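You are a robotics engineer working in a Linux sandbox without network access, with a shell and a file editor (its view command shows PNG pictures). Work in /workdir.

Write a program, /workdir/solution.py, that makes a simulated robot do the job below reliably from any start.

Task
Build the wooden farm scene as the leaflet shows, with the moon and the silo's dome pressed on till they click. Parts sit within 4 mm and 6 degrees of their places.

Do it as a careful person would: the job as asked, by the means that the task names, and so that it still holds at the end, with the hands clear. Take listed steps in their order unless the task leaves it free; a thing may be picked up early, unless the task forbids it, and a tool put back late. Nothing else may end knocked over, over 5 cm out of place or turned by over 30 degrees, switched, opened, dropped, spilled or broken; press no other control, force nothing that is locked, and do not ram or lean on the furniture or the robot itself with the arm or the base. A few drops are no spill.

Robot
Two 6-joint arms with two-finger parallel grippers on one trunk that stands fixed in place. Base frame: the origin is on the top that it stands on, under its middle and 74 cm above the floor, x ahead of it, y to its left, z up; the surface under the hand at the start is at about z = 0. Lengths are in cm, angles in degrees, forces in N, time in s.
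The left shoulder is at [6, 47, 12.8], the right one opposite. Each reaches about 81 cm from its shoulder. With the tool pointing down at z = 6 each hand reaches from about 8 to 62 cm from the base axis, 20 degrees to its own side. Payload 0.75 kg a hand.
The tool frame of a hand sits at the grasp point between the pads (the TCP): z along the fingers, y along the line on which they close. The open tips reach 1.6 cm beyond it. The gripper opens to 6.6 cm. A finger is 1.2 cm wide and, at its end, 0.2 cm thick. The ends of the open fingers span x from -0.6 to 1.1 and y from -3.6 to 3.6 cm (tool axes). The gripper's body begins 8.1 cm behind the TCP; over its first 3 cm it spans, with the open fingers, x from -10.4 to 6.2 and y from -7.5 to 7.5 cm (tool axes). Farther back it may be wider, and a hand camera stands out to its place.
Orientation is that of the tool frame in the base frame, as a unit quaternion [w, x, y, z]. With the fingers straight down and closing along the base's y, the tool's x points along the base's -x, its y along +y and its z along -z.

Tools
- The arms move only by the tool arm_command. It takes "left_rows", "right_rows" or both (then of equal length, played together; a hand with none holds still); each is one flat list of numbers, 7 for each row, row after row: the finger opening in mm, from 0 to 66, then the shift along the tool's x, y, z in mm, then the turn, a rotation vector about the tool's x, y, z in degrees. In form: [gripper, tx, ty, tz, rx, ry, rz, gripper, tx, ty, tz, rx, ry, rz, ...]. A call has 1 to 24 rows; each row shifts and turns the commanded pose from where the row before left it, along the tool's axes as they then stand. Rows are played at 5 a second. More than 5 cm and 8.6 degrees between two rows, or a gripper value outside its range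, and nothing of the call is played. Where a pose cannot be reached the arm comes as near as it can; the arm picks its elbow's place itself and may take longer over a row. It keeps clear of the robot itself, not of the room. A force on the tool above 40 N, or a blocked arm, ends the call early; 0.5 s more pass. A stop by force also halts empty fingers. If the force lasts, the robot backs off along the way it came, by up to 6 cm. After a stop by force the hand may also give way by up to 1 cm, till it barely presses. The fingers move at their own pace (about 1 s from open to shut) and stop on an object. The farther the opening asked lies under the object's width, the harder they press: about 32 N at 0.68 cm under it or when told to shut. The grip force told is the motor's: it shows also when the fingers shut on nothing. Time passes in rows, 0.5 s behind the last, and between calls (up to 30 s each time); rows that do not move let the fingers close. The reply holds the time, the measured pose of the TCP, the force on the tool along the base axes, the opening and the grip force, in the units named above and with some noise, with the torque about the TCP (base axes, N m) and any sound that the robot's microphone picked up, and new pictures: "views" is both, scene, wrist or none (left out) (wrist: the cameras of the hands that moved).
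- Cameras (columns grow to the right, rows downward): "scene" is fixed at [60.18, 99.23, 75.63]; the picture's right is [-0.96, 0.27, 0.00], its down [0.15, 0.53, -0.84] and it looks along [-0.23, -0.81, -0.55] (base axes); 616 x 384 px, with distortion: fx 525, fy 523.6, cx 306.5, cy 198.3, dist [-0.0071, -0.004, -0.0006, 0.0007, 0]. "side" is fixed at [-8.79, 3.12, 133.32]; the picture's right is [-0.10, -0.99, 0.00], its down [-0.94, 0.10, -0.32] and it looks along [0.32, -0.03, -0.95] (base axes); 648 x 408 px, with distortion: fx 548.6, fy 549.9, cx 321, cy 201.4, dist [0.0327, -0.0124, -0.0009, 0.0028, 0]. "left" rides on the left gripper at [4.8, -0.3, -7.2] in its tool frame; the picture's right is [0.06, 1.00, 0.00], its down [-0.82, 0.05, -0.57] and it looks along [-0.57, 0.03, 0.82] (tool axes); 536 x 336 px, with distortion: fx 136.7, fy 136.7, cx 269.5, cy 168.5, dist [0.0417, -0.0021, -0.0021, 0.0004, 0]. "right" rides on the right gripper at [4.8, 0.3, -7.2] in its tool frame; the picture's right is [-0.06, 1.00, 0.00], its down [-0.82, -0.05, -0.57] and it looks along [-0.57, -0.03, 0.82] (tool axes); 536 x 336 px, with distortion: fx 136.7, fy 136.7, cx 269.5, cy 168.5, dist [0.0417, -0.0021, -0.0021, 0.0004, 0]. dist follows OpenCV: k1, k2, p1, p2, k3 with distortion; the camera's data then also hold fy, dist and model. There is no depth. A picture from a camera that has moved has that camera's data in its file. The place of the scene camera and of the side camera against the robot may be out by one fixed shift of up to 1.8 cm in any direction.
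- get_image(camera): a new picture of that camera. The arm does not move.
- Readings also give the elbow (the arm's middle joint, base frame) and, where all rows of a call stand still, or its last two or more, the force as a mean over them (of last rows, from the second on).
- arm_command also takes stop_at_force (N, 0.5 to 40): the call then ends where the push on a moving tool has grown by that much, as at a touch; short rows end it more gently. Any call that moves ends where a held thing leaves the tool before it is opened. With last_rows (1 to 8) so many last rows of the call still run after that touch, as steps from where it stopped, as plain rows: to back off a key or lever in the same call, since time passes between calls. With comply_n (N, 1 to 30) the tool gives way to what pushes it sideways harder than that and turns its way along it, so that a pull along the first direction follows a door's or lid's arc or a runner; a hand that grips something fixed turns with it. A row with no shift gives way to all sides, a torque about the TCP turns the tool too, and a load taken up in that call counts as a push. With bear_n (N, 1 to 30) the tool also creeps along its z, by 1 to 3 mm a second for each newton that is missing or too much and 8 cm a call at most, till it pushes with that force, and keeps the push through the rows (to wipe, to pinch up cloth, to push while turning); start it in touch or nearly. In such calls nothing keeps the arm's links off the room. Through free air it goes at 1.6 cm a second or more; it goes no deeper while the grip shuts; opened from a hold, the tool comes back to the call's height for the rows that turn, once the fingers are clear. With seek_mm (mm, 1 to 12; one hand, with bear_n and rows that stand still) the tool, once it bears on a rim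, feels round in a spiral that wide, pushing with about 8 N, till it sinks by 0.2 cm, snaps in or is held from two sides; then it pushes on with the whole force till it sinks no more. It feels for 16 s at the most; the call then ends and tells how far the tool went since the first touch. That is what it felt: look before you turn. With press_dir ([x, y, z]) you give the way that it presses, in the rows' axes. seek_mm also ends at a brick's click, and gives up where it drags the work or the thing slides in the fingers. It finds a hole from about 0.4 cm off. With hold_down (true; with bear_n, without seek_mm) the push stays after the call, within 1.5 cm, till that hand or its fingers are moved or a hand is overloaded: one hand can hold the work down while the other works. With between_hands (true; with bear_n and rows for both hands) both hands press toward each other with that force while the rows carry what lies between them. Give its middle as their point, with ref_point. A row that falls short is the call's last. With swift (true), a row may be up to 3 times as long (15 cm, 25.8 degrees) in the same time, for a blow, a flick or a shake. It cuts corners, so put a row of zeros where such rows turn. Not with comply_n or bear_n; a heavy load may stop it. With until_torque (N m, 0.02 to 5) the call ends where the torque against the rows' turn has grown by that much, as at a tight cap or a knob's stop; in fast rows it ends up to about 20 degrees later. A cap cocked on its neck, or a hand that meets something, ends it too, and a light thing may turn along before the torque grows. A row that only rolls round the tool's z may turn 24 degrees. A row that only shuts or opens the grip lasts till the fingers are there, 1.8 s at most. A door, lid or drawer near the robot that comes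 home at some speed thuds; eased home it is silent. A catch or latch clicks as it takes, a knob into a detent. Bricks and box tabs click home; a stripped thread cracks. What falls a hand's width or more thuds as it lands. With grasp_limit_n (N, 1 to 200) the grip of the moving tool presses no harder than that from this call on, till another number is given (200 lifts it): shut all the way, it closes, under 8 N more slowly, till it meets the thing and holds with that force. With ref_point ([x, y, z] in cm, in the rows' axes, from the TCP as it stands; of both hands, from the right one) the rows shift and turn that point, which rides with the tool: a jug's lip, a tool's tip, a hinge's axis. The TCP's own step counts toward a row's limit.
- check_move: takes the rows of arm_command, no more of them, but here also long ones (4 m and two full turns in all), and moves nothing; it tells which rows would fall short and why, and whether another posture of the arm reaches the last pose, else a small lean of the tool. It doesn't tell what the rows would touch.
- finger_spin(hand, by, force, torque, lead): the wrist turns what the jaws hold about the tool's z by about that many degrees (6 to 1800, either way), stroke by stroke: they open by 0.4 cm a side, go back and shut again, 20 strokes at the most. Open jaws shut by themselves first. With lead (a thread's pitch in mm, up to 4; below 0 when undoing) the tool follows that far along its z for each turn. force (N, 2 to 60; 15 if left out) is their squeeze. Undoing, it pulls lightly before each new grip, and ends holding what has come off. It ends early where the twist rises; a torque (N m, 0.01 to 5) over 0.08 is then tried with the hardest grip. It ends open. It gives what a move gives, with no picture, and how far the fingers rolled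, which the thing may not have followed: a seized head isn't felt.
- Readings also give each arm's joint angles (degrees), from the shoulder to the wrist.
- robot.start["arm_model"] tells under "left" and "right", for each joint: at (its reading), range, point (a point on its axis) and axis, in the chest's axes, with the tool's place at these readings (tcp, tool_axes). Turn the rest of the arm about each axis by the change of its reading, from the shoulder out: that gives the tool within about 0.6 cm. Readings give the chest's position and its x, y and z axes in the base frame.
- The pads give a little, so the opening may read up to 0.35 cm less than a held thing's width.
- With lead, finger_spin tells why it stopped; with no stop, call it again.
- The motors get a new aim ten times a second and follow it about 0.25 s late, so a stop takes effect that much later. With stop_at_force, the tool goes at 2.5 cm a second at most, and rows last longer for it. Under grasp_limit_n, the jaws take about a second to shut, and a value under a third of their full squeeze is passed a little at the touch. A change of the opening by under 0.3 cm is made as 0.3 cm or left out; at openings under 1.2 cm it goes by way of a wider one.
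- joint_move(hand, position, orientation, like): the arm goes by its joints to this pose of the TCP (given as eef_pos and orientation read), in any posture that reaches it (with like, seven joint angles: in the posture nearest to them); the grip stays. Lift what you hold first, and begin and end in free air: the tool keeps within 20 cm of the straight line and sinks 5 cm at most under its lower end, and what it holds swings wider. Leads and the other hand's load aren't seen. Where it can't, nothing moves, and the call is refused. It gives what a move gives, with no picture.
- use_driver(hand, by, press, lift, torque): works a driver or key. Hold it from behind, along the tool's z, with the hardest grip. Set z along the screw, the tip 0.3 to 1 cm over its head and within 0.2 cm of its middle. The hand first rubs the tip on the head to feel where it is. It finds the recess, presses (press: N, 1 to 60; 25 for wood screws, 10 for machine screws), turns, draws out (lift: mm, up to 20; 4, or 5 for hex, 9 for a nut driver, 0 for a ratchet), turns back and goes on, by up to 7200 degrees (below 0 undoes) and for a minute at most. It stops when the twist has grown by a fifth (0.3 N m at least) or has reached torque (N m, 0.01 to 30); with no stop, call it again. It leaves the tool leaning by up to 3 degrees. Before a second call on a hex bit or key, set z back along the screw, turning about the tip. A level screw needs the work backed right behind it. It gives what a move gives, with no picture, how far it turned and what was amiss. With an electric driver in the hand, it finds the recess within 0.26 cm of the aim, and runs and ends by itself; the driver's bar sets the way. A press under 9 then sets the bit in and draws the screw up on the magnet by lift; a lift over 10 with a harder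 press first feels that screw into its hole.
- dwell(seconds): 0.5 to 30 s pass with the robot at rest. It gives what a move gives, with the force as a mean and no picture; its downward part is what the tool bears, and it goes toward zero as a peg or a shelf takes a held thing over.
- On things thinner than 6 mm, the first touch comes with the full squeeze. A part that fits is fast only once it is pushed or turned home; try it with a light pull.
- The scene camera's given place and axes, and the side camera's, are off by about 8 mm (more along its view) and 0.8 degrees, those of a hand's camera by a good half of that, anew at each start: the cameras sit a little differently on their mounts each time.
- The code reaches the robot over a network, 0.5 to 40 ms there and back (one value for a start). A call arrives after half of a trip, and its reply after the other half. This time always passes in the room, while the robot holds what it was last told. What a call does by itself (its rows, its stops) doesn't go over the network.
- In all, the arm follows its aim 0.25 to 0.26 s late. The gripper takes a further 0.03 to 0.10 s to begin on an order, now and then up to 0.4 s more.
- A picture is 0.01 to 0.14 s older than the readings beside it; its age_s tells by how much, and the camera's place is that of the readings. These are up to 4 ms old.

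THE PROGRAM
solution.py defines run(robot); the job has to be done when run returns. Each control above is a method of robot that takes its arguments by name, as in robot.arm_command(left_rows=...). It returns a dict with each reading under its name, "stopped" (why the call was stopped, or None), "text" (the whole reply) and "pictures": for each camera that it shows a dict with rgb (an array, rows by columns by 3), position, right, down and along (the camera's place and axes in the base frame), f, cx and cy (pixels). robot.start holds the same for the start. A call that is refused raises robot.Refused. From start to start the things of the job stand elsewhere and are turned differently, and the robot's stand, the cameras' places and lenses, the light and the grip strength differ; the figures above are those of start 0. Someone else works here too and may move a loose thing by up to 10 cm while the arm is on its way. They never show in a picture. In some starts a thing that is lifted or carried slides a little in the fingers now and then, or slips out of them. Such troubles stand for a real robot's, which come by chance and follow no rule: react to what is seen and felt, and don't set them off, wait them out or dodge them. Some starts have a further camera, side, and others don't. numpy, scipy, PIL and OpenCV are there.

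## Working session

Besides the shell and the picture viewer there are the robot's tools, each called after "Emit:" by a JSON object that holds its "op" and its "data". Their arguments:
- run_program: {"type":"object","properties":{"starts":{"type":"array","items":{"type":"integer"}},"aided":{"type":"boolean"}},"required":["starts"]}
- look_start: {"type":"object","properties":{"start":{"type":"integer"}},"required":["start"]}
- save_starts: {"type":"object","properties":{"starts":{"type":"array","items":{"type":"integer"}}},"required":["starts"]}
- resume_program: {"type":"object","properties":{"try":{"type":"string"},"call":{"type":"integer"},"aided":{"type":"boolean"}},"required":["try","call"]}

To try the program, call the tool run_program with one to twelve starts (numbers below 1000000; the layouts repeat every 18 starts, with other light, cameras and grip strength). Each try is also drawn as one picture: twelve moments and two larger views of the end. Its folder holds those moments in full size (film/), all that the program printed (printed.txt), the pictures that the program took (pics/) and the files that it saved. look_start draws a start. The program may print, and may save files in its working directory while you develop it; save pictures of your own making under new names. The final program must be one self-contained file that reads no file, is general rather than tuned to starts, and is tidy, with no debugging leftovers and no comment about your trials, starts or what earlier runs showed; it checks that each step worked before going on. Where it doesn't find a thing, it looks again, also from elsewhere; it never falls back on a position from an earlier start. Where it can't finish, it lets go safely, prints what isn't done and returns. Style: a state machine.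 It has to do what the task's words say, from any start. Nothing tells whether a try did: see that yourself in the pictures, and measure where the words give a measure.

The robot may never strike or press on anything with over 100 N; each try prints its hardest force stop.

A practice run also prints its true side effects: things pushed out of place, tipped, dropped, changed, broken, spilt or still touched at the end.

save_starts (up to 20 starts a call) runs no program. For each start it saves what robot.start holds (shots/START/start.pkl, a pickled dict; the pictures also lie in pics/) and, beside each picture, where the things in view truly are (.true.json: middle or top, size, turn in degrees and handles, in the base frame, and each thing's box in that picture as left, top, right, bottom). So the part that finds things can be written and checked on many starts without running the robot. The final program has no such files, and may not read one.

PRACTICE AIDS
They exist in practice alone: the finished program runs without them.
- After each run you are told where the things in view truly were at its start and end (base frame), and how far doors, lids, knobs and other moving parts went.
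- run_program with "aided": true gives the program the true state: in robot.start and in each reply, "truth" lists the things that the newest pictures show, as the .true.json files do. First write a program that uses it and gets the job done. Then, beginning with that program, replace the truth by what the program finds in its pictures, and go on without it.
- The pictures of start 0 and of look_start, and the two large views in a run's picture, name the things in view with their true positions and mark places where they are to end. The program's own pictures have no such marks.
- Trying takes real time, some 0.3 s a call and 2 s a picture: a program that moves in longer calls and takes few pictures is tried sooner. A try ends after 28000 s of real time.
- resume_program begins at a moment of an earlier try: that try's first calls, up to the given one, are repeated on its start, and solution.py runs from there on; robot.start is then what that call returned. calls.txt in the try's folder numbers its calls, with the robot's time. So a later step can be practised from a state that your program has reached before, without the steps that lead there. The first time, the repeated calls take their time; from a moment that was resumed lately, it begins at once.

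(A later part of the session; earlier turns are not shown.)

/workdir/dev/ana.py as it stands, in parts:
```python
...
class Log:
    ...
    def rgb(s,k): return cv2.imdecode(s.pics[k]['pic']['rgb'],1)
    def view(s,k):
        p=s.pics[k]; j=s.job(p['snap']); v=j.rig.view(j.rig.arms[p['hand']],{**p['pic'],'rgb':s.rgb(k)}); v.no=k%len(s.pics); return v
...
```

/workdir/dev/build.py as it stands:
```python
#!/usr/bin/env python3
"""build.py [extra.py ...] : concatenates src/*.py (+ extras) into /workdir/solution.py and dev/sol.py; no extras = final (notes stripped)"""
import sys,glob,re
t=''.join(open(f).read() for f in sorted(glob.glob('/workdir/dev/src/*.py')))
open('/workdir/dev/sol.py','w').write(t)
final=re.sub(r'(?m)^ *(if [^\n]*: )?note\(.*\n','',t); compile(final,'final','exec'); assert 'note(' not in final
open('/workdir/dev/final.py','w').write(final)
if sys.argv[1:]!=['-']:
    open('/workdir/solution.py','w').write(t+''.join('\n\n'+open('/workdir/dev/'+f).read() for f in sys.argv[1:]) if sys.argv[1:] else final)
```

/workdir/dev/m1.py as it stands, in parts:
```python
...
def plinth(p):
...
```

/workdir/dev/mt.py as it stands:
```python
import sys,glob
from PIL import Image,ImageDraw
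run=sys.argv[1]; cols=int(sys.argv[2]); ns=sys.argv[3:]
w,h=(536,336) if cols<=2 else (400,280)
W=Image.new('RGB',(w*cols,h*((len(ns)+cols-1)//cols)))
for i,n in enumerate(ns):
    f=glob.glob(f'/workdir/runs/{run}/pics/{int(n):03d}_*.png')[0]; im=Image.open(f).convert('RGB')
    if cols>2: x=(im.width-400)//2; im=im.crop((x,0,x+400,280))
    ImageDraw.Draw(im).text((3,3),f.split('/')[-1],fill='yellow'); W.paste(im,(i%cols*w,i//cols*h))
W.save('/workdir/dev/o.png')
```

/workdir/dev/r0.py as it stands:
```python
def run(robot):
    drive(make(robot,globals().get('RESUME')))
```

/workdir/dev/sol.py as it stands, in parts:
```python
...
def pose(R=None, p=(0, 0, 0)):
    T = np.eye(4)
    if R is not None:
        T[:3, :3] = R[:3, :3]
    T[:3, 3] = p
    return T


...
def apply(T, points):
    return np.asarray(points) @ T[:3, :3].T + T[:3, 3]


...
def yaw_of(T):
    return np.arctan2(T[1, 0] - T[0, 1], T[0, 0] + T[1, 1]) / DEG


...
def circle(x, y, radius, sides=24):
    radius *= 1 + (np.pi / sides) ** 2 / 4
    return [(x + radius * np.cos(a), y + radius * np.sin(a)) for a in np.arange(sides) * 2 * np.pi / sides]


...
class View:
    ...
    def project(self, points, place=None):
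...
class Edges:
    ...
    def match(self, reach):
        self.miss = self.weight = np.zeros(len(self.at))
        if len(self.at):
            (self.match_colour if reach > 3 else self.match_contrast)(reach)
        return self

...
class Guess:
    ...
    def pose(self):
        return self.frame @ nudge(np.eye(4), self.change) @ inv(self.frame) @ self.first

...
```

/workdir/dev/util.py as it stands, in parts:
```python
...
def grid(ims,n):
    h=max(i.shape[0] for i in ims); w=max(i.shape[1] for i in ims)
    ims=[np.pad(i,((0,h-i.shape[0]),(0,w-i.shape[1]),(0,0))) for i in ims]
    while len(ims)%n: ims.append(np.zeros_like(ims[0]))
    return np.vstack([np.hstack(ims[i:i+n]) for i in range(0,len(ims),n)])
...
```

```bash
cd /workdir; cat dev/src/g_scene.py; cat dev/ed.py; cd dev; python3 build.py H.py r0.py
```

```text
# ---------------------------------------------------------------- what stands where

SQUARE = 8
BUILDING_SITE = np.array([33, 0.5, DECK])


class Scene:
    """What is known of the things on the table. unseen is room that has not been looked at yet."""

    def __init__(self):
        self.plinth = Body(plinth_shape())
        self.parts = kit(self.plinth)
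        self.rack, self.mat, self.leaflet, self.bag = (Body(shape) for shape in (rack_shape(), *table_things()))
        self.fixed, self.held = fixtures(), None
        self.unseen = [(Shape().box(width, depth, 0, height, "table", at).done(50), np.eye(4)) for *at, width, depth, height in
                       ((40, 0, 72, 80, 10), (80, 0, 40, 200, 30), (45, 0, 60, 90, 17), (25, -66, 120, 10, 80))]

    def things(self, *without):
        known = [self.plinth, self.rack, self.mat, self.leaflet, self.bag, *self.parts.values()]
        return self.fixed + [(b.shape, b.pose) for b in known if b.pose is not None and b is not self.held and b not in without]

    def bodies(self):
        return self.things() + self.unseen

    @property
    def missing(self):
        return [part for part in self.parts.values() if part.pose is None]

    def move(self, body, place):
        """Notes a new pose for a body and for all that is seated on it."""
        for part in self.parts.values():
            if part.seated and part.carrier is body:
                self.move(part, place @ inv(body.pose) @ part.pose)
        body.pose = place

    def refind_plinth(self, views):
        """Fits the plinth, with all that stands on it, where it was or else round about; tells whether it is found."""
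        plinth, built = self.plinth, [part for part in self.parts.values() if part.seated]
        whole, others = Shape(), self.things(plinth, *built)
        for body in (plinth, *built):
            whole.join(body.shape, inv(plinth.pose) @ body.pose)
        guesses = [best_fit(views, whole.done(), [level(plinth.pose, DECK)], (1, 1, 0.03, 0.1, 0.1, 5), others)]
        for x, y in [(0, 0), *circle(0, 0, 5, 6), *circle(0, 0, 10, 12)] if guesses[0].quality < 0.55 else ():
            guesses.append(Guess(whole, shift(x, y) @ guesses[0].first, (3, 3, 0.03, 0.1, 0.1, 15)))
            fit(views, guesses[-1:], others, (30, 20, 12, 8, 5, 3, 2, 1.5), 3)
        best = max(guesses, key=lambda guess: guess.quality)
        note("plinth", guesses[0].quality, best.quality, gap(best.pose, plinth.pose) / DEGS)
        found = best.quality > LIKE and best.expected > 80
        if found:
            self.move(plinth, best.pose)
        return found

    def floor(self, points):
        """The height of the table, the mat or the plinth under each of these points."""
        def over(body):
            solid = body.shape.solids[0]
            return (np.abs(apply(inv(body.pose), points) - solid.centre) < solid.high - solid.centre)[..., :2].all(-1)

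        return np.where(over(self.plinth), DECK, MAT * over(self.mat))

    def ground(self, *without, pitch=0.7):
        """Points of the floor on which nothing is known to stand."""
        points = np.mgrid[3:68:pitch, -52:48:pitch, 0:1.0].reshape(3, -1).T
        points[:, 2] = self.floor(points)
        return points[distance(points + 0.8 * EZ, self.things(*without)) > 0.3]

    def identify(self, views, least):
        """Finds in these views the parts that have no pose, the plainest first."""
        found, fresh = {part: (1, None) for part in self.missing}, set()
        while found:
            part = max(found, key=lambda p: max(found[p][0], least * (p not in fresh)))
            if part not in fresh:
                found[part] = search(part, views, self.ground(self.rack), self.things())
                fresh.add(part)
            elif found[part][0] < least:
                break
            else:
                note("found", part.name, found[part][0], len(views), found[part][1][:3, 3], round(tilt_of(found[part][1])))
                merit, part.pose = found.pop(part)
                part.doubtful = merit < PLAIN
                fresh = {p for p in fresh & set(found) if found[p][0] > 0.7 and norm(apply(found[p][1], p.shape.centre) - part.centre) > 3}

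    def clearings(self, part):
        """Poses in which a part would rest free on level ground, not behind the plinth; the last spot suits the left arm."""
        points = self.ground(part, pitch=3)
        room = distance(points + EZ, self.things(part, self.mat)[1:]) - part.shape.radius
        mat = self.mat.shape.solids[0]
        rim = np.abs((np.abs(apply(inv(self.mat.pose), points) - mat.centre) - (mat.high - mat.centre))[:, :2].max(1))
        merit = np.minimum(room, 5) - norm(points - (28, -24, 0)) / 12
        x, y, z = apply(inv(self.plinth.pose), points).T
        swept = np.minimum(np.hypot(x, y), norm(points - BUILDING_SITE)) < self.plinth.shape.radius + part.shape.radius + 2
        barred = swept if abs(self.askew) > SQUARE else (z > -1) | ((y > 8) & (np.abs(x) < 22))
        merit[(room < 1.5) | (rim < part.shape.radius) | barred] = -np.inf
        spots = []
        while len(spots) < 5 and np.isfinite(merit.max()):
            spots.append(points[merit.argmax()])
            merit[(norm(points - spots[-1]) < 7) | ((len(spots) == 4) & (points[:, 1] < -8))] = -np.inf
        stable = rests(part)[1:2] if part.name in HOLES else rests(part)[:None if tilt_of(part.pose) > 45 else 1]
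        return [shift(*spot) @ turn(EZ, yaw) @ rest for rest in stable for spot in spots for yaw in range(0, 360, 15)]

    @property
    def askew(self):
        """By how many degrees the plinth has to turn to face the same way as the boards."""
        return wrap(yaw_of(self.rack.pose) - yaw_of(self.plinth.pose))

    def swing(self):
        """The poses through which the plinth best slides to face the robot, and the loose parts that are in its way."""
        def room(body, yaw, centres):
            skin = apply(body.pose, np.vstack([solid.skin for solid in body.shape.solids]))
            local = (skin[skin[:, 2] < DECK + 1, None] - centres) @ turn(EZ, yaw)[:3, :3]
            return norm(np.maximum(np.abs(local[..., :2]) - self.plinth.shape.solids[0].high[:2], 0)).min(0, initial=9)

        start = self.plinth.pose
        spots = start[:3, 3] + np.mgrid[-9:10, -9:10, 0:1].reshape(3, -1).T
        steps = norm(spots[:, None] - spots)
        steps[steps > 1.5] = np.inf
        yaws = yaw_of(start) + np.pad(np.linspace(0, self.askew, int(abs(self.askew) / 5) + 2), 5, "edge")
        cost, before = np.where(norm(spots - start[:3, 3]) < 0.5, 0, np.inf), []
        for yaw in yaws:
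            before.append((cost + steps).argmin(1))
            cost = (cost + steps).min(1)
            for name, body in (("rack", self.rack), *self.parts.items()):
                weight = 200 if name in ("rack", *RACK) else 20 if name in HOLES else 6
                cost += weight * np.maximum(0, 1 - room(body, yaw, spots) / 2.5) ** 2
        chain = [(cost + norm(spots - BUILDING_SITE) ** 2).argmin()]
        for links in before[:0:-1]:
            chain.insert(0, links[chain[0]])
        blocking = [part for part in self.parts.values() if min(room(part, yaw, spots[[k]]) for yaw, k in zip(yaws, chain)) < 1]
        return [shift(*spots[k]) @ turn(EZ, yaw) for yaw, k in zip(yaws, chain)], blocking

    def source(self, part, things):
        """The resting part amid these things, with the ground at the height at which the part was measured."""
        ground = self.fixed[0][0], self.mat.shape
        rise = distance(apply(part.pose, part.shape.corners), [thing for thing in things if thing[0] in ground]).min()
        things = [(shape, shift(z=min(rise, 0.4) * (shape in ground)) @ T) for shape, T in things]
        return Station(part.pose @ part.turns, Obstacles(things), LIFT)

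    def target(self, part):
        """The part's seat, amid the things as they will stand when its turn has come."""
        earlier = [p for p in itertools.takewhile(lambda p: p is not part, self.parts.values()) if not p.seated]
        obstacles = Obstacles(self.things(part, *earlier) + [(p.shape, p.goal) for p in earlier])
        return Station(part.goal @ part.turns, obstacles, part.goal[:3, 2] * (part.depth + 1.5))

    def shut_in(self, part, arms):
        """Whether the sky, once it stands, would make this part hard to take."""
        x, y, _ = apply(inv(self.plinth.pose), part.centre)
        if part.name in SLOTS or abs(x) > 18 or y < 8:
            return False
        target = self.target(part)
        found = carries(arms, grasps(part), [self.source(part, target.obstacles.bodies), target])
        return not found or found[0][0] > (7 if part.name in HOLES else 4.5)

    def way(self, part, arms, target, early):
        """The best way to bring a part, resting or held, to the target or first aside; if early, only aside.

        Aside is a clearing, or for a board the other hand.
        """
        def each_pinch(station, most):
            return sum((carries([arm], [g for g in options if g.pinch is pinch], [station], most)
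                        for arm in arms for pinch in part.pinches), [])

        options, obstacles = grasps(part), Obstacles(self.things(part))
        source, meetings = self.source(part, obstacles.bodies), MEETINGS @ shift(*-part.shape.centre)
        holds = [Hold(arm, Grasp(inv(arm.hold), arm.grasp.pinch)) for arm in arms if arm.load]
        if early:
            ways = []
        elif holds:
            ways = [Way(cost, hold, put) for hold in holds for cost, (put,) in carries([hold.arm], [hold.grasp], [target])]
        else:
            ways = [Way(cost, *stances) for cost, stances in carries(arms, options, [source, target])]
        for most, bearable in ((10, 7), (200, 11)):
            if all(way.cost > bearable for way in ways):
                takes, puts = [(0, [hold]) for hold in holds] or each_pinch(source, most), each_pinch(target, most)
                for cost, (take, *between, put) in [] if early else relay(takes, puts, meetings, obstacles, True):
                    ways.append(Way(cost, take, put, between))
                for cost, (take, put, *_) in [] if part.name in SLOTS else relay(takes, puts, self.clearings(part), obstacles, False):
                    ways.append(Way(cost + 1, take, put, aside=True))
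        if not ways and not early and part.name in SLOTS:
            spare = [(g.cost, [Hold(arm, g)]) for arm in arms for g in options if g.pinch is part.pinches[-1] and g.cost < 1.5]
            for cost, (take, *between, put) in relay(sorted(takes, key=lambda t: t[0])[:20], spare, meetings, obstacles, True):
                ways.append(Way(cost, take, put, between, aside=True))
        if not ways and (early or holds):
            return self.way_out(part, arms)
        return min(ways, key=lambda way: way.cost, default=None)

    def way_out(self, part, arms):
        """Any way to bring a part, resting or held, to a clearing."""
        obstacles = Obstacles(self.things(part))
        stations, options = [Station([shift(z=0.4) @ T for T in self.clearings(part)], obstacles, LIFT)], grasps(part)
        if self.held:
            arms = [arm for arm in arms if arm.load]
            options = [Grasp(inv(arm.hold), arm.grasp.pinch) for arm in arms]
        else:
            stations.insert(0, self.source(part, obstacles.bodies))
        return next((Way(cost, stances[0], stances[-1], aside=True) for cost, stances in carries(arms, options, stations)), None)
def sub(f,a,b):
    f='/workdir/dev/'+(f if f.endswith('.py') else [g for g in __import__('glob').glob('src/*.py',root_dir='/workdir/dev') if g[4]==f][0])
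    t=open(f).read(); assert t.count(a)==1,(f,a,t.count(a)); open(f,'w').write(t.replace(a,b))
def redef(f,name,new):
    """replaces def/class `name` (first match, any indent) by new text"""
    import re
    f='/workdir/dev/'+(f if f.endswith('.py') else [g for g in __import__('glob').glob('src/*.py',root_dir='/workdir/dev') if g[4]==f][0])
    L=open(f).read().split('\n'); I=[i for i,l in enumerate(L) if re.match(r'\s*(def|class) %s\b'%name,l)]; assert len(I)==1,(name,I); i=I[0]
    ind=len(L[i])-len(L[i].lstrip()); j=i+1
    while j<len(L) and (not L[j].strip() or len(L[j])-len(L[j].lstrip())>ind): j+=1
    if new:
        while not L[j-1].strip(): j-=1
    open(f,'w').write('\n'.join(L[:i]+(new.strip('\n').split('\n') if new else [])+L[j:]))
def S(a,b):
    """sub in whichever source file holds a"""
    import glob
    F=[f for f in glob.glob('/workdir/dev/src/*.py') if a in open(f).read()]; assert len(F)==1,(a,F); sub(F[0].split('/')[-1][0],a,b)
def D(name,new):
    import glob,re
    F=[f for f in glob.glob('/workdir/dev/src/*.py') if re.search(r'(?m)^\s*(def|class) %s\b'%name,open(f).read())]; assert len(F)==1,(name,F); redef(F[0].split('/')[-1][0],name,new)
```

Emit:
{"op": "run_program", "data": {"starts": [141,149]}}

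```text
start 141: the program ran to its end; ended at 2758 s after 1954 calls; force stops 3, the hardest at 40 N; side effects: none; picture: runs/059_start141/film.png
truly, at the start (base frame, cm): farm plinth middle [38.2, 1.9, 2.5], turned 100.0 degrees; night sky panel middle [51.6, 30.0, 8.4], turned -90.0 degrees; wide hill middle [44.5, 30.0, 5.3], turned -90.0 degrees; dark green hill middle [38.0, 36.5, 3.7], turned -90.0 degrees; ploughed hill middle [38.0, 23.5, 3.4], turned -90.0 degrees; picket fence middle [31.5, 36.0, 2.6], turned -90.0 degrees; picket fence middle [31.5, 25.0, 2.6], turned -90.0 degrees; wooden cow middle [25.0, 30.4, 3.0], turned -90.0 degrees; tall fir middle [53.8, -4.1, 5.0], turned 135.0 degrees; short fir middle [37.5, -23.1, 4.0], turned -179.0 degrees; short fir middle [54.3, -21.4, 4.0], turned 60.0 degrees; autumn tree middle [54.5, -36.2, 3.3], turned -114.0 degrees; wooden barn middle [41.5, -17.0, 2.8], turned -90.0 degrees; barn roof middle [32.5, -35.3, 2.1], turned 68.0 degrees; wooden house middle [44.5, -27.2, 3.0], turned 42.0 degrees; house roof middle [13.2, -19.4, 1.5], turned -90.0 degrees
truly, at the end (base frame, cm): farm plinth middle [32.9, 2.4, 2.5], turned -95.0 degrees; night sky panel middle [40.4, 1.8, 9.7], turned -95.0 degrees; wide hill middle [38.2, 2.0, 6.6], turned -95.0 degrees; dark green hill middle [36.6, 7.6, 5.0], turned -95.0 degrees; ploughed hill middle [35.6, -3.3, 4.7], turned -95.0 degrees; picket fence middle [26.0, 10.6, 3.9], turned 85.0 degrees; picket fence middle [24.7, -4.4, 3.9], turned -94.0 degrees; wooden cow middle [25.8, 3.4, 4.3], turned -95.0 degrees; tall fir middle [32.6, -7.6, 6.3], turned 12.0 degrees; short fir middle [29.2, 12.8, 5.3], turned 56.0 degrees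; short fir middle [27.5, -7.1, 5.3], turned -8.0 degrees; autumn tree middle [29.2, 1.6, 4.5], turned 27.0 degrees; wooden barn middle [32.7, 8.7, 5.4], turned -96.0 degrees; barn roof middle [32.7, 8.7, 8.3], turned -95.0 degrees; wooden house middle [31.1, -2.6, 5.6], turned -95.0 degrees; house roof middle [31.1, -2.6, 8.7], turned -95.0 degrees

start 149: the program ran to its end; ended at 2103 s after 1617 calls; force stops 0; side effects: none; picture: runs/059_start149/film.png
truly, at the start (base frame, cm): farm plinth middle [34.7, 1.5, 2.5], turned -89.0 degrees; night sky panel middle [51.0, 28.8, 8.4], turned -89.0 degrees; wide hill middle [43.8, 28.7, 5.3], turned -89.0 degrees; dark green hill middle [37.2, 35.1, 3.7], turned -89.0 degrees; ploughed hill middle [37.4, 22.1, 3.4], turned -89.0 degrees; picket fence middle [30.7, 34.5, 2.6], turned -89.0 degrees; picket fence middle [30.9, 23.5, 2.6], turned -89.0 degrees; wooden cow middle [24.3, 28.7, 3.0], turned -89.0 degrees; tall fir middle [42.7, -17.1, 5.0], turned -56.0 degrees; short fir middle [41.4, -36.0, 4.0], turned 4.0 degrees; short fir middle [56.9, -39.2, 1.2], turned 144.0 degrees; autumn tree middle [48.1, -34.1, 3.3], turned -17.0 degrees; wooden barn middle [51.2, -12.3, 2.8], turned 100.0 degrees; barn roof middle [26.7, -23.2, 2.1], turned -170.0 degrees; wooden house middle [38.7, -24.9, 3.0], turned -18.0 degrees; house roof middle [32.3, -37.4, 2.1], turned -163.0 degrees
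truly, at the end (base frame, cm): farm plinth middle [34.6, 1.5, 2.5], turned -89.0 degrees; night sky panel middle [42.0, 1.7, 9.7], turned -89.0 degrees; wide hill middle [39.9, 1.7, 6.6], turned -89.0 degrees; dark green hill middle [37.7, 7.1, 5.0], turned -89.0 degrees; ploughed hill middle [37.9, -3.9, 4.7], turned -89.0 degrees; picket fence middle [26.9, 8.9, 3.9], turned -89.0 degrees; picket fence middle [27.1, -6.1, 3.9], turned -89.0 degrees; wooden cow middle [27.3, 1.8, 4.3], turned -89.0 degrees; tall fir middle [35.3, -8.4, 6.3], turned -31.0 degrees; short fir middle [29.8, 11.5, 5.3], turned 89.0 degrees; short fir middle [30.1, -8.5, 5.3], turned 52.0 degrees; autumn tree middle [31.0, 0.3, 4.5], turned -92.0 degrees; wooden barn middle [33.6, 7.7, 5.4], turned -90.0 degrees; barn roof middle [33.6, 7.7, 8.3], turned -90.0 degrees; wooden house middle [33.3, -3.6, 5.6], turned -89.0 degrees; house roof middle [33.3, -3.6, 8.7], turned -89.0 degrees
```

```bash
cd /workdir; python3 dev/mt.py 056_start141 3 121 129 133 174 178 212 215 244 246; grep -h "final" runs/0[345]*/notes.txt | sed 's/^NB //' | python3 -c "
import sys,re,collections,numpy as np
d=collections.defaultdict(list)
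for l in sys.stdin:
    m=re.match(r'final ([a-z ]+) ([\d.]+) ([\d.]+)',l)
    if m: d[m[1]].append((float(m[2]),float(m[3])))
for k,v in d.items():
    v=np.array(v); print(f'{k:14s}',len(v),np.percentile(v[:,0],[0,5,25,50,95]).round(2),np.percentile(v[:,1],[0,5,50]).round())
"
```

```text
sky            80 [0.46 0.64 0.67 0.7  0.78] [213. 339. 395.]
moon           80 [0.   0.79 0.83 0.84 0.89] [  0.  83. 123.]
wide hill      80 [0.92 0.93 0.94 0.95 0.96] [382. 391. 414.]
ploughed hill  80 [0.82 0.84 0.87 0.89 0.91] [ 80. 166. 178.]
green hill     80 [0.63 0.67 0.75 0.78 0.87] [115. 160. 184.]
house          80 [0.71 0.76 0.81 0.86 0.91] [ 49.  51. 105.]
silo           80 [0.   0.62 0.68 0.72 0.8 ] [ 0. 90. 94.]
barn           80 [0.69 0.74 0.76 0.79 0.84] [ 38.  72. 151.]
house roof     80 [0.71 0.74 0.76 0.79 0.83] [273. 274. 280.]
dome           78 [0.27 0.83 0.84 0.87 0.91] [  2. 122. 139.]
barn roof      78 [0.04 0.65 0.69 0.72 0.75] [228. 329. 365.]
tall fir       77 [0.57 0.63 0.69 0.72 0.8 ] [128. 134. 139.]
left fir       77 [0.   0.75 0.78 0.82 0.86] [  0.  81. 110.]
right fir      77 [0.51 0.56 0.62 0.67 0.79] [ 80.  96. 110.]
autumn tree    77 [0.   0.58 0.61 0.64 0.69] [  0. 127. 130.]
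cow            77 [0.   0.66 0.68 0.71 0.76] [  0. 245. 270.]
left fence     77 [0.33 0.77 0.81 0.82 0.87] [ 60. 212. 269.]
right fence    77 [0.   0.74 0.79 0.81 0.85] [  0. 124. 182.]
```

View /workdir/dev/o.png

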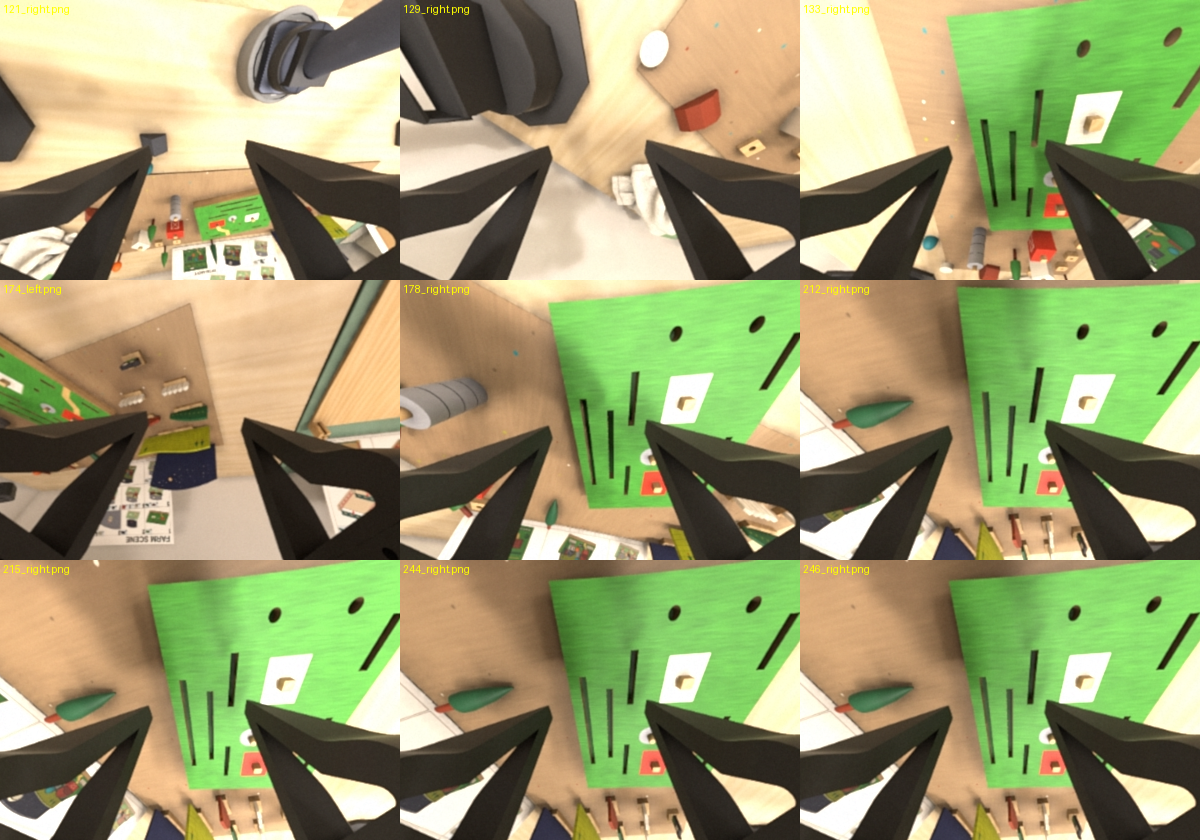

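```bash
cd /workdir; for s in 141 149; do echo "### $s"; grep -n "NB\|STOPPED\|SETBACK\|SKIP" runs/059_start$s/notes.txt | cut -c1-160; done; awk '/== TURN/,/== LOCATE/' runs/059_start141/notes.txt | head -70 | cut -c1-150
```

```text
### 141
22:NB tow right 45 45 0
41:STOPPED 218 stopped in row 2 (right hand): the held thing left the tool; the commanded pose is now the measured one
42:SETBACK TURN None the right arm was stopped on its way 
48:NB tow right 24 24 0
56:STOPPED 246 stopped in row 2 (right hand): the force on the tool passed its limit at 40 N (the readings are from after the stop); the commanded pose is now t
57:SETBACK TURN None the right arm was stopped on its way 
63:NB tow right 24 24 0
71:STOPPED 274 stopped in row 3 (right hand): the force on the tool passed its limit at 40 N (the readings are from after the stop); the commanded pose is now t
72:SETBACK TURN None the right arm was stopped on its way 
78:NB tow right 24 24 0
86:STOPPED 302 stopped in row 3 (right hand): the force on the tool passed its limit at 40 N (the readings are from after the stop); the commanded pose is now t
87:SETBACK TURN None the right arm was stopped on its way 
93:NB tow right 23 23 0
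138:SETBACK LOCATE moon the moon is not where it was 
184:NB not in [0.17 0.16 0.73] 0.82 4.54
220:SETBACK INSERT ploughed hill the ploughed hill meets something above its place 
314:SETBACK LOCATE house the house is not where it was 
350:SETBACK LOCATE silo the silo is not where it was 
356:SETBACK PLAN silo no hand can bring the silo to its place 
362:SETBACK PLAN silo no hand can bring the silo to its place 
368:SETBACK PLAN silo no hand can bring the silo to its place 
374:SETBACK PLAN silo no hand can bring the silo to its place 
380:SETBACK PLAN silo no hand can bring the silo to its place 
386:SETBACK PLAN silo no hand can bring the silo to its place 
392:SETBACK PLAN silo no hand can bring the silo to its place 
393:SKIP silo
398:SETBACK LOCATE barn the barn is not where it was 
459:SETBACK LOCATE barn roof the barn roof is not where it was 
490:SETBACK LOCATE tall fir the tall fir is not where it was 
538:SETBACK LOCATE left fir the left fir is not where it was 
574:SETBACK LOCATE right fir the right fir is not where it was 
605:SETBACK CHECK right fir the right fir does not sit right 
616:SETBACK LOCATE autumn tree the autumn tree is not where it was 
652:SETBACK LOCATE cow the cow is not where it was 
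713:SETBACK LOCATE right fence the right fence is not where it was 
### 149
308:NB hard route left
362:NB snap -2.10 18.70
490:SETBACK LOCATE autumn tree the autumn tree is not where it was 
== TURN None call 184 cpu 76
NB tow right 45 45 0
plinth 0.93 0.93 [ 0.17  0.14  0.02 -0.13 -0.02  0.18]
grip 5.64 [-0.15 -0.17 -0.06 -0.01  0.07 -0.13]
tow [-0.79  0.26 -0.08 -0.85  0.18 -0.5 ] 5.64 [11.6 18.7 -0.2]
tow [-1.47  0.66 -0.09 -0.58  0.52  0.35] 5.64 [15.2 21.2  0.2]
tow [-1.42  0.64 -0.09 -0.39  0.63  0.2 ] 5.64 [12.2 19.1  0.3]
tow [-0.95  0.36 -0.08 -0.37  0.54  0.46] 5.64 [11.1 19.4  0.6]
tow [-0.14  0.04 -0.1  -0.53 -0.18  2.95] 5.64 [ 6.7 18.9  0.8]
tow [ 0.11 -0.05 -0.05 -0.6  -0.02  3.45] 5.64 [ 6.2 18.5 -0.7]
tow [-0.24  0.12 -0.06 -0.42 -0.06  3.05] 5.64 [ 6.3 15.6 -1.9]
tow [ 0.07  0.05 -0.07 -0.59 -0.1   3.58] 5.64 [ 4.9 15.3 -1.4]
tow [ 0.16  0.09 -0.08 -0.45 -0.07  3.36] 5.64 [ 4.6 13.8 -1. ]
tow [ 0.19  0.16 -0.05 -0.58 -0.16  2.94] 5.64 [ 5.2 14.4 -1.5]
tow [ 0.75 -0.1  -0.04 -0.67 -0.38  3.11] 5.64 [ 4.  13.4 -0.7]
tow [ 1.89 -0.68 -0.03 -0.66 -0.83  3.4 ] 5.67 [ 1.  15.4 -0.8]
tow [ 3.14 -1.19  0.05 -0.61 -1.09  2.57] 5.79 [-8.2  8.9 -4.6]
tow [ 4.06 -1.68  0.08 -0.71 -1.83  4.49] 6.06 [-18.9  -6.2  -0.9]
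tow [ 2.28 -0.81  0.07 -0.45 -1.56  2.16] 6.06 [-15.   -9.5   0.4]
tow [ 3.12 -0.99  0.08 -0.18 -1.77  3.59] 6.09 [-19.5 -13.1  -0.4]
STOPPED 218 stopped in row 2 (right hand): the held thing left the tool; the commanded pose is now the measured one
SETBACK TURN None the right arm was stopped on its way 
== RECOVER None call 218 cpu 78
plinth 0.84 0.84 [  0.93  -0.72  -0.06   0.09  -0.39 -12.91]
== SURVEY None call 228 cpu 79
== CHOOSE None call 228 cpu 79
== TURN None call 228 cpu 80
NB tow right 24 24 0
plinth 0.90 0.90 [-0.01  0.07 -0.   -0.05  0.1   0.1 ]
grip 5.64 [-0.05 -0.13  0.01 -0.19 -0.44 -0.12]
tow [-0.1   0.02  0.02 -0.2   0.4  -0.2 ] 5.64 [ -6.2 -11.1   1.8]
tow [-0.1   0.02  0.02 -0.2   0.4  -0.2 ] 5.64 [ -5.6 -11.7   1.3]
tow [-0.1   0.01  0.02 -0.2   0.4  -0.2 ] 5.64 [ -5.5 -11.    1.3]
tow [ 0.96 -0.21  0.03  0.2  -0.88  4.73] 5.76 [-13.1 -15.    3.5]
tow [ 2.82 -0.36  0.14  1.2  -2.55  6.3 ] 6.03 [-25.6 -28.4  10.4]
STOPPED 246 stopped in row 2 (right hand): the force on the tool passed its limit at 40 N (the readings are from after the stop); the commanded pose i
SETBACK TURN None the right arm was stopped on its way 
== RECOVER None call 246 cpu 81
plinth 0.85 0.85 [  0.95  -0.29  -0.06   0.12  -0.39 -12.56]
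== SURVEY None call 256 cpu 81
== CHOOSE None call 256 cpu 81
== TURN None call 256 cpu 82
NB tow right 24 24 0
plinth 0.89 0.89 [-0.02  0.05 -0.01 -0.06  0.08 -0.01]
grip 5.64 [-0.03 -0.17 -0.09 -0.08 -0.41 -0.19]
tow [-0.07  0.09 -0.06 -0.1   0.45 -0.06] 5.64 [ -6.2 -11.1   1.2]
tow [-0.07  0.09 -0.06 -0.1   0.45 -0.06] 5.64 [ -5.3 -11.4   0.4]
tow [-0.07  0.09 -0.06 -0.1   0.45 -0.06] 5.64 [ -5.7 -11.2  -0.4]
tow [ 1.   -0.16  0.    0.31 -1.19  4.88] 5.76 [-11.8 -13.2   3.5]
tow [ 2.84 -0.38  0.1   1.56 -2.76  5.89] 6.03 [-24.5 -24.7   6.9]
STOPPED 274 stopped in row 3 (right hand): the force on the tool passed its limit at 40 N (the readings are from after the stop); the commanded pose i
SETBACK TURN None the right arm was stopped on its way 
== RECOVER None call 274 cpu 84
plinth 0.86 0.86 [  0.9   -0.15  -0.05   0.11  -0.4  -12.09]
== SURVEY None call 284 cpu 84
== CHOOSE None call 284 cpu 84
== TURN None call 284 cpu 85
NB tow right 24 24 0
plinth 0.88 0.88 [-0.02  0.06 -0.02 -0.04  0.08 -0.02]
grip 5.64 [-0.   -0.18  0.01 -0.36 -0.1   0.13]
tow [-0.05  0.11  0.03 -0.25  0.15  0.13] 5.64 [-6.3 -9.5 -0.3]
tow [-0.05  0.11  0.03 -0.25  0.15  0.13] 5.64 [-5.8 -9.8 -0.8]
tow [-0.05  0.11  0.03 -0.25  0.15  0.13] 5.64 [ -4.4 -10.3  -1.2]
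tow [ 1.04 -0.09  0.08  0.28 -1.07  5.17] 5.73 [-12.2 -13.4   5. ]
tow [ 1.94 -0.23  0.1   0.57 -1.94  6.17] 6.03 [-19.2 -18.2   4.6]
STOPPED 302 stopped in row 3 (right hand): the force on the tool passed its limit at 40 N (the readings are from after the stop); the commanded pose i
SETBACK TURN None the right arm was stopped on its way 
== RECOVER None call 302 cpu 86
plinth 0.86 0.86 [  1.21  -0.06  -0.01   0.05  -0.01 -11.82]
== SURVEY None call 312 cpu 87
```

```bash
cd /workdir/dev; sed -n 1,21p ../runs/059_start141/notes.txt | cut -c1-120; grep -l "NB tow" ../runs/0[345]*/notes.txt | while read f; do echo -n "$(echo $f | cut -d/ -f3) "; grep "^tow" $f | tr -d '[]' | awk '{d=sqrt($2*$2+$3*$3); if(d>m)m=d; a=($7<0?-$7:$7); if(a>r)r=a; if($8>w)w=$8} END{printf "n %d maxlag %.1f yaw %.1f w %.2f\n",NR,m,r,w}'; done; cat > x.py <<'E'
from ana import *
L=Log('059_start141')
ks=[k for k,p in enumerate(L.pics) if 184<=p['calls']<=260]; print([(k,L.pics[k]['calls'],L.pics[k]['hand']) for k in ks])
ims=[]
for k in ks[:6]:
    v=L.view(k); j=L.j; im=L.rgb(k).copy()
    for b,c in((j.scene.rack,(255,255,0)),(j.plinth,(255,0,255))):
        for u in v.project(apply(b.pose,b.shape.corners)): cv2.circle(im,tuple(u.round().astype(int)),1,c,-1)
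    print(k,j.plinth.pose[:3,3],yaw_of(j.plinth.pose),j.scene.rack.pose[:3,3],yaw_of(j.scene.rack.pose)); ims.append(im)
cv2.imwrite('o.png',grid(ims[:4],2)[...,::-1])
E
python3 x.py; cat util.py | head -40
```

```text
== CALIBRATE None call 2 cpu 1
misses 0.17 4
misses 0.18 8
rack 0.59 8
misses 0.20 12
misses 0.21 16
rack 0.56 16
== SURVEY None call 57 cpu 7
found dome 0.93 11 [ 18.71 -22.47  -0.19] 1
found barn roof 0.89 11 [ 32.13 -35.94   0.52] 0
found autumn tree 0.89 11 [ 54.17 -37.05   0.35] 0
found left fir 0.89 11 [ 37.27 -23.8    0.5 ] 0
found silo 0.89 11 [ 29.21 -16.88   0.56] 0
found house roof 0.88 11 [ 12.96 -19.74  -0.14] 0
found right fir 0.86 11 [ 54.09 -22.25   0.43] 1
found tall fir 0.80 11 [53.74 -4.92  0.6 ] 0
found moon 0.67 11 [ 20.97 -34.79   0.78] 3
found barn 0.70 11 [ 41.34 -17.7    0.47] 0
found house 0.71 32 [ 44.21 -27.96   0.53] 1
== CHOOSE None call 184 cpu 74
== TURN None call 184 cpu 76
031_start25 n 15 maxlag 1.9 yaw 5.0 w 5.68
031_start27 n 14 maxlag 1.1 yaw 4.1 w 5.65
031_start32 n 14 maxlag 1.2 yaw 4.6 w 5.64
031_start33 n 23 maxlag 1.8 yaw 4.3 w 5.70
031_start35 n 16 maxlag 1.3 yaw 5.2 w 5.72
032_start61 n 15 maxlag 1.7 yaw 6.2 w 5.72
034_start61 n 15 maxlag 1.3 yaw 6.0 w 5.76
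034_start63 n 14 maxlag 1.3 yaw 4.0 w 5.64
034_start68 n 14 maxlag 1.1 yaw 4.2 w 5.65
034_start69 n 23 maxlag 1.3 yaw 3.9 w 5.66
034_start71 n 16 maxlag 1.4 yaw 7.0 w 5.82
035_start68 n 14 maxlag 1.4 yaw 4.5 w 5.65
036_start79 n 15 maxlag 1.8 yaw 4.6 w 5.70
040_start81 n 14 maxlag 1.1 yaw 4.3 w 5.65
040_start86 n 14 maxlag 1.4 yaw 4.6 w 5.64
040_start87 n 23 maxlag 1.7 yaw 3.9 w 5.66
040_start89 n 16 maxlag 0.8 yaw 3.6 w 5.65
041_start89 n 16 maxlag 0.7 yaw 5.7 w 5.73
041_start97 n 15 maxlag 1.7 yaw 5.2 w 5.70
041_start99 n 14 maxlag 1.2 yaw 4.3 w 5.65
050_start104 n 14 maxlag 1.5 yaw 5.0 w 5.66
050_start105 n 28 maxlag 1.2 yaw 4.5 w 5.66
050_start107 n 16 maxlag 0.8 yaw 4.3 w 5.66
050_start115 n 15 maxlag 1.5 yaw 7.0 w 5.76
051_start117 n 14 maxlag 1.0 yaw 3.3 w 5.66
051_start122 n 14 maxlag 1.3 yaw 4.0 w 5.66
051_start123 n 23 maxlag 1.6 yaw 4.0 w 5.64
051_start125 n 16 maxlag 0.9 yaw 4.9 w 5.66
054_start122 n 14 maxlag 1.2 yaw 4.5 w 5.66
059_start141 n 43 maxlag 4.4 yaw 6.3 w 6.09
[(49, 184, 'left'), (50, 189, 'right'), (51, 227, 'left'), (52, 228, 'right'), (53, 231, 'right'), (54, 255, 'left'), (55, 256, 'right'), (56, 259, 'right')]
49 [38.18  1.21  3.15] 99.90137102705242 [44.75 29.32 -0.07] -90.59487774214338
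50 [38.18  1.21  3.15] 99.90137102705242 [44.75 29.32 -0.07] -90.59487774214338
51 [29.53  2.24  3.2 ] -139.05119922094363 [44.75 29.32 -0.07] -90.59487774214338
52 [29.53  2.24  3.2 ] -139.05119922094363 [44.75 29.32 -0.07] -90.59487774214338
53 [30.46  1.52  3.14] -151.96306685976853 [44.75 29.32 -0.07] -90.59487774214338
54 [29.48  1.96  3.2 ] -139.38159844983068 [44.75 29.32 -0.07] -90.59487774214338
import numpy as np, cv2, pickle, json, glob
def load_start(s): return pickle.load(open(f'/workdir/shots/{s}/start.pkl','rb'))
def K(p): return np.array([[p['f'],0,p['cx']],[0,p.get('fy',p['f']),p['cy']],[0,0,1.]])
def Rc(p): return np.array([p['right'],p['down'],p['along']]).T
def ray(p,uv):
    x=cv2.undistortPoints(np.array(uv,float).reshape(-1,1,2),K(p),np.array(p['dist'],float)).reshape(-1,2)
    d=np.c_[x,np.ones(len(x))]@Rc(p).T
    return d/np.linalg.norm(d,axis=1)[:,None]
def onz(p,uv,z):
    d=ray(p,uv); o=np.array(p['position']); return o+d*((z-o[2])/d[:,2])[:,None]
def tri(obs):
    A=np.zeros((3,3));b=np.zeros(3)
    for p,uv in obs:
        d=ray(p,uv)[0];M=np.eye(3)-np.outer(d,d);A+=M;b+=M@np.array(p['position'])
    return np.linalg.solve(A,b)
def truth(s):
    seen={}
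    for f in sorted(glob.glob(f'/workdir/shots/{s}/pics/*.true.json')):
        for t in json.load(open(f))['things']:
            seen[(t['name'],tuple(t['centre']))]=t
    return list(seen.values())
def save(name,rgb): cv2.imwrite(name,np.ascontiguousarray(rgb[...,::-1]))
def up(im,k): return cv2.resize(im,None,fx=k,fy=k,interpolation=cv2.INTER_CUBIC)
def grid(ims,n):
    h=max(i.shape[0] for i in ims); w=max(i.shape[1] for i in ims)
    ims=[np.pad(i,((0,h-i.shape[0]),(0,w-i.shape[1]),(0,0))) for i in ims]
    while len(ims)%n: ims.append(np.zeros_like(ims[0]))
    return np.vstack([np.hstack(ims[i:i+n]) for i in range(0,len(ims),n)])
def plot(xys,W=230,H=200,eq=False):
    im=np.full((H,W,3),255,'u1'); A=np.vstack([np.c_[x,y] for x,y in xys]); lo,hi=A.min(0),A.max(0)+1e-9
    if eq: m=np.abs(A).max(); lo,hi=np.array([-m,-m]),np.array([m,m])
    f=lambda P:((P-lo)/(hi-lo)*[W-10,10-H]+[5,H-5]).round().astype('i4')
    o=f(np.zeros(2)); cv2.line(im,(0,int(o[1])),(W,int(o[1])),(200,200,200)); cv2.line(im,(int(o[0]),0),(int(o[0]),H),(200,200,200))
    for (x,y),c in zip(xys,[(200,0,0),(0,140,0),(0,0,220),(0,0,0),(200,0,200),(0,170,170)]*9):
        P=f(np.c_[x,y]); cv2.polylines(im,[P],False,c)
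        for p in P: cv2.circle(im,tuple(map(int,p)),1,c,-1)
    cv2.putText(im,f'x{lo[0]:.2f}..{hi[0]:.2f} y{lo[1]:.2f}..{hi[1]:.2f}',(2,10),0,.33,(0,0,0)); return im
```

View /workdir/dev/o.png

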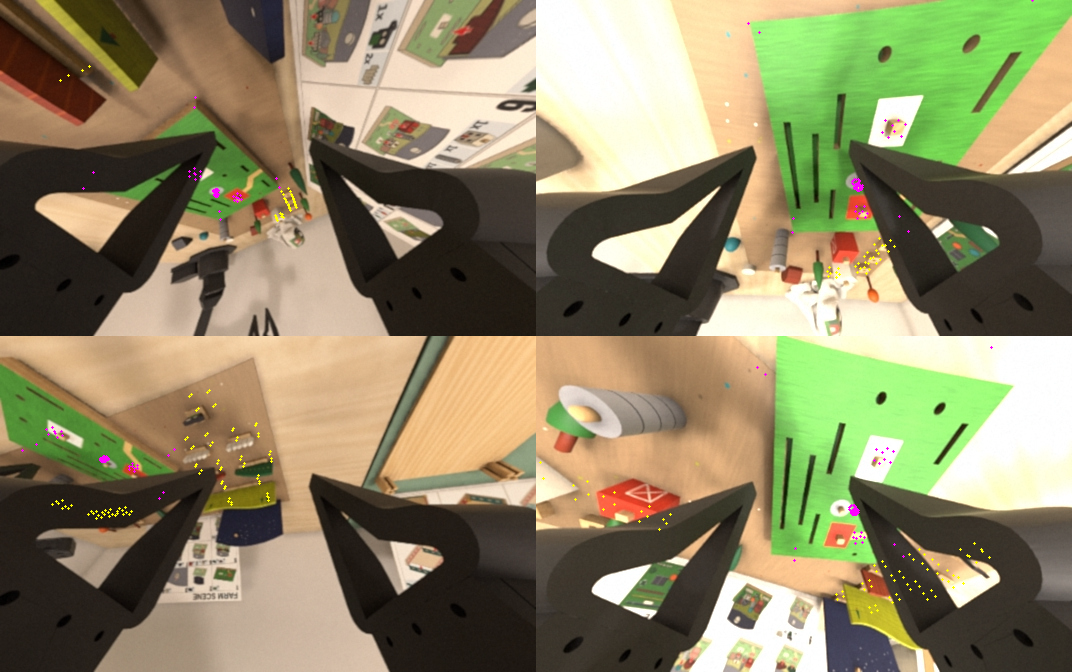

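```bash
cd /workdir; cat > solution.py <<'E'
def run(robot):
    for c in ("scene", "side"):
        r = robot.get_image(camera=c)
    print([t for t in r.get("truth", []) if "plinth" in str(t)])
    raise SystemExit("probe only")
E
cat dev/res.py; grep -n "def towing" -A22 dev/src/f_plan.py; grep -n "def follow" -A42 dev/src/e_rig.py
```

```text
"""res.py RUN STATE PART [n] : writes R.py (RESUME string) for the n-th (default last) snapshot of that state, prints the call number"""
import sys,glob,pickle,base64
d=sorted(glob.glob(f'/workdir/runs/{sys.argv[1]}*'))[-1]; S=pickle.load(open(d+'/log.pkl','rb'))['snaps']
s=[s for s in S if s['state']==sys.argv[2] and str(s['part'])==sys.argv[3]][int(sys.argv[4]) if sys.argv[4:] else -1]
open('/workdir/dev/R.py','w').write('RESUME=%r\n'%base64.b64encode(pickle.dumps(s)).decode()); print(d.split('/')[-1],s['calls'])
110:def towing(arms, path, obstacles):
111-    """The arm and the grasp on the plinth that get farthest along this path, and how far that is."""
112-    options = []
113-    for arm, tips, side, slant in itertools.product(arms, PLINTH_GRIPS, (0, 180), range(-30, 31, 10)):
114-        grasp = tips @ turn(EZ, side) @ turn(EY, 180 + slant) @ shift(-0.3, 0, -TIP)
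115-        efforts = []
116-        for place in path:
117-            joints = arm.solve(np.array([place @ grasp @ shift(z=-back) for back in (0, STAND_OFF)]))
118-            if strain(joints).max() > 1 or obstacles.clearance(arm.bodies(joints[0], WIDEST), 1) < 1:
119-                break
120-            efforts.append(strain(joints).max())
121-        options.append((len(efforts) - max(efforts, default=0) - abs(slant) / 10, arm, grasp, len(efforts)))
122-    return max(options, key=lambda option: option[0])[1:]
123-
124-
125-def relay(takes, puts, places, obstacles, in_air):
126-    """The best change from one of the grasps that take a part to one that puts it, at one of these poses.
127-
128-    In the air one hand passes it to the other. Returns [(cost, the four stances)], or [].
129-    """
130-    def apart(a, b):
131-        still = Obstacles(hand_bodies(a.tool, a.width))
132-        return all(still.clearance(hand_bodies(b.tool @ shift(z=-back), b.width + 1.2), 0.3, 0.25) > 0.25 for back in (0, 2.5, STAND_OFF))
77:    def follow(self, arm, path, blind=False, pace=3.5, rest=0):
78-        """Leads the joints along path, allowing for sag and friction; if blind, the lag that they have is not made up for."""
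79-        start = arm.meant if blind else arm.q
80-        sag, drag, aims = arm.aim - arm.drag - start, arm.drag, []
81-        for a, b in zip([start, *path], path):
82-            drag, before = np.where(np.abs(b - a) > 0.04 + 0.15 * arm.friction, arm.friction * np.sign(b - a), drag), drag
83-            aims += [q + sag + drag for q in ((a, b) if np.abs(drag - before).max() > 0.3 else (b,))]
84-        arm.meant = path[-1]
85-        if not self.play(arm, aims, pace, rest):
86-            raise Setback(f"the {arm.hand} arm was stopped on its way")
87-
88-    def steer(self, arm, tool, blind=False, pace=1.0, rest=0):
89-        """Moves the tool straight to this pose."""
90-        start = arm.frames(arm.meant if blind else arm.q)[-1]
91-        way = gap(tool, start)
92-        count = int(max(norm(way[:3]), 15 * norm(way[3:])) / pace) + 1
93-        poses = np.array([nudge(start, way * (k + 1) / count) for k in range(count)])
94-        if not arm.reaches(poses):
95-            raise Setback(f"the {arm.hand} arm cannot reach there")
96-        self.follow(arm, arm.solve(poses, within=False), blind, pace + 1, rest)
97-
98-    def relax(self, arm):
99-        """Takes back the part of the aim that only presses."""
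100-        self.play(arm, [arm.aim - arm.meant + arm.q], rest=0)
101-        arm.meant = arm.q
102-
103-    def grip(self, arm, opening):
104-        """Moves the fingers, and waits till they are still."""
105-        opening = float(np.clip(opening, 0, WIDEST))
106-        if opening != arm.opening:
107-            arm.opening = opening
108-            for _ in range(4):
109-                before = arm.width
110-                self.play(arm, [], rest=2)
111-                if abs(arm.width - before) < 0.03:
112-                    break
113-
114-    def travel(self, arm, goal, first=True):
115-        """Takes the arm through free air to these joints, if need be after parking the idle arm; tells whether there was a way."""
116-        if np.isnan(goal).any():
117-            return False
118-        obstacles, other = self.obstacles(arm), self.other(arm)
119-        path = route(arm, goal, obstacles, ROOM) or route(arm, goal, obstacles, 0.6 * ROOM)
```

Emit:
{"op": "resume_program", "data": {"try": "059_start141", "call": 211, "aided": true}}

```text
start 141: the program crashed; ended at 428 s after 2 calls; force stops 0; side effects: farm base is still touched; picture: runs/060_start141/film.png
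truly, at the start (base frame, cm): farm plinth middle [38.2, 1.9, 2.5], turned 100.0 degrees; night sky panel middle [51.6, 30.0, 8.4], turned -90.0 degrees; wide hill middle [44.5, 30.0, 5.3], turned -90.0 degrees; dark green hill middle [38.0, 36.5, 3.7], turned -90.0 degrees; ploughed hill middle [38.0, 23.5, 3.4], turned -90.0 degrees; picket fence middle [31.5, 36.0, 2.6], turned -90.0 degrees; picket fence middle [31.5, 25.0, 2.6], turned -90.0 degrees; wooden cow middle [25.0, 30.4, 3.0], turned -90.0 degrees; tall fir middle [53.8, -4.1, 5.0], turned 135.0 degrees; short fir middle [37.5, -23.1, 4.0], turned -179.0 degrees; short fir middle [54.3, -21.4, 4.0], turned 60.0 degrees; autumn tree middle [54.5, -36.2, 3.3], turned -114.0 degrees; wooden barn middle [41.5, -17.0, 2.8], turned -90.0 degrees; barn roof middle [32.5, -35.3, 2.1], turned 68.0 degrees; wooden house middle [44.5, -27.2, 3.0], turned 42.0 degrees; house roof middle [13.2, -19.4, 1.5], turned -90.0 degrees
truly, at the end (base frame, cm): farm plinth middle [29.6, 2.5, 2.4], turned -172.0 degrees; night sky panel middle [51.6, 30.0, 8.4], turned -90.0 degrees; wide hill middle [44.5, 30.0, 5.3], turned -90.0 degrees; dark green hill middle [38.0, 36.5, 3.7], turned -90.0 degrees; ploughed hill middle [38.0, 23.5, 3.4], turned -90.0 degrees; picket fence middle [31.5, 36.0, 2.6], turned -90.0 degrees; picket fence middle [31.5, 25.0, 2.6], turned -90.0 degrees; wooden cow middle [25.0, 30.3, 3.0], turned -90.0 degrees; tall fir middle [53.8, -4.1, 5.0], turned 135.0 degrees; short fir middle [37.5, -23.1, 4.0], turned -179.0 degrees; short fir middle [54.3, -21.4, 4.0], turned 60.0 degrees; autumn tree middle [54.5, -36.2, 3.3], turned -114.0 degrees; wooden barn middle [41.5, -17.0, 2.8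], turned -90.0 degrees; barn roof middle [32.5, -35.3, 2.1], turned 68.0 degrees; wooden house middle [44.5, -27.2, 3.0], turned 42.0 degrees; house roof middle [13.2, -19.4, 1.5], turned -90.0 degrees
[{'name': 'farm plinth', 'centre': [29.6, 2.5, 2.4], 'size': [24.0, 18.4, 3.7], 'yaw': -172.0, 'tilt': 1, 'foot_top_z': [0.4, 4.3]}]
probe only
```

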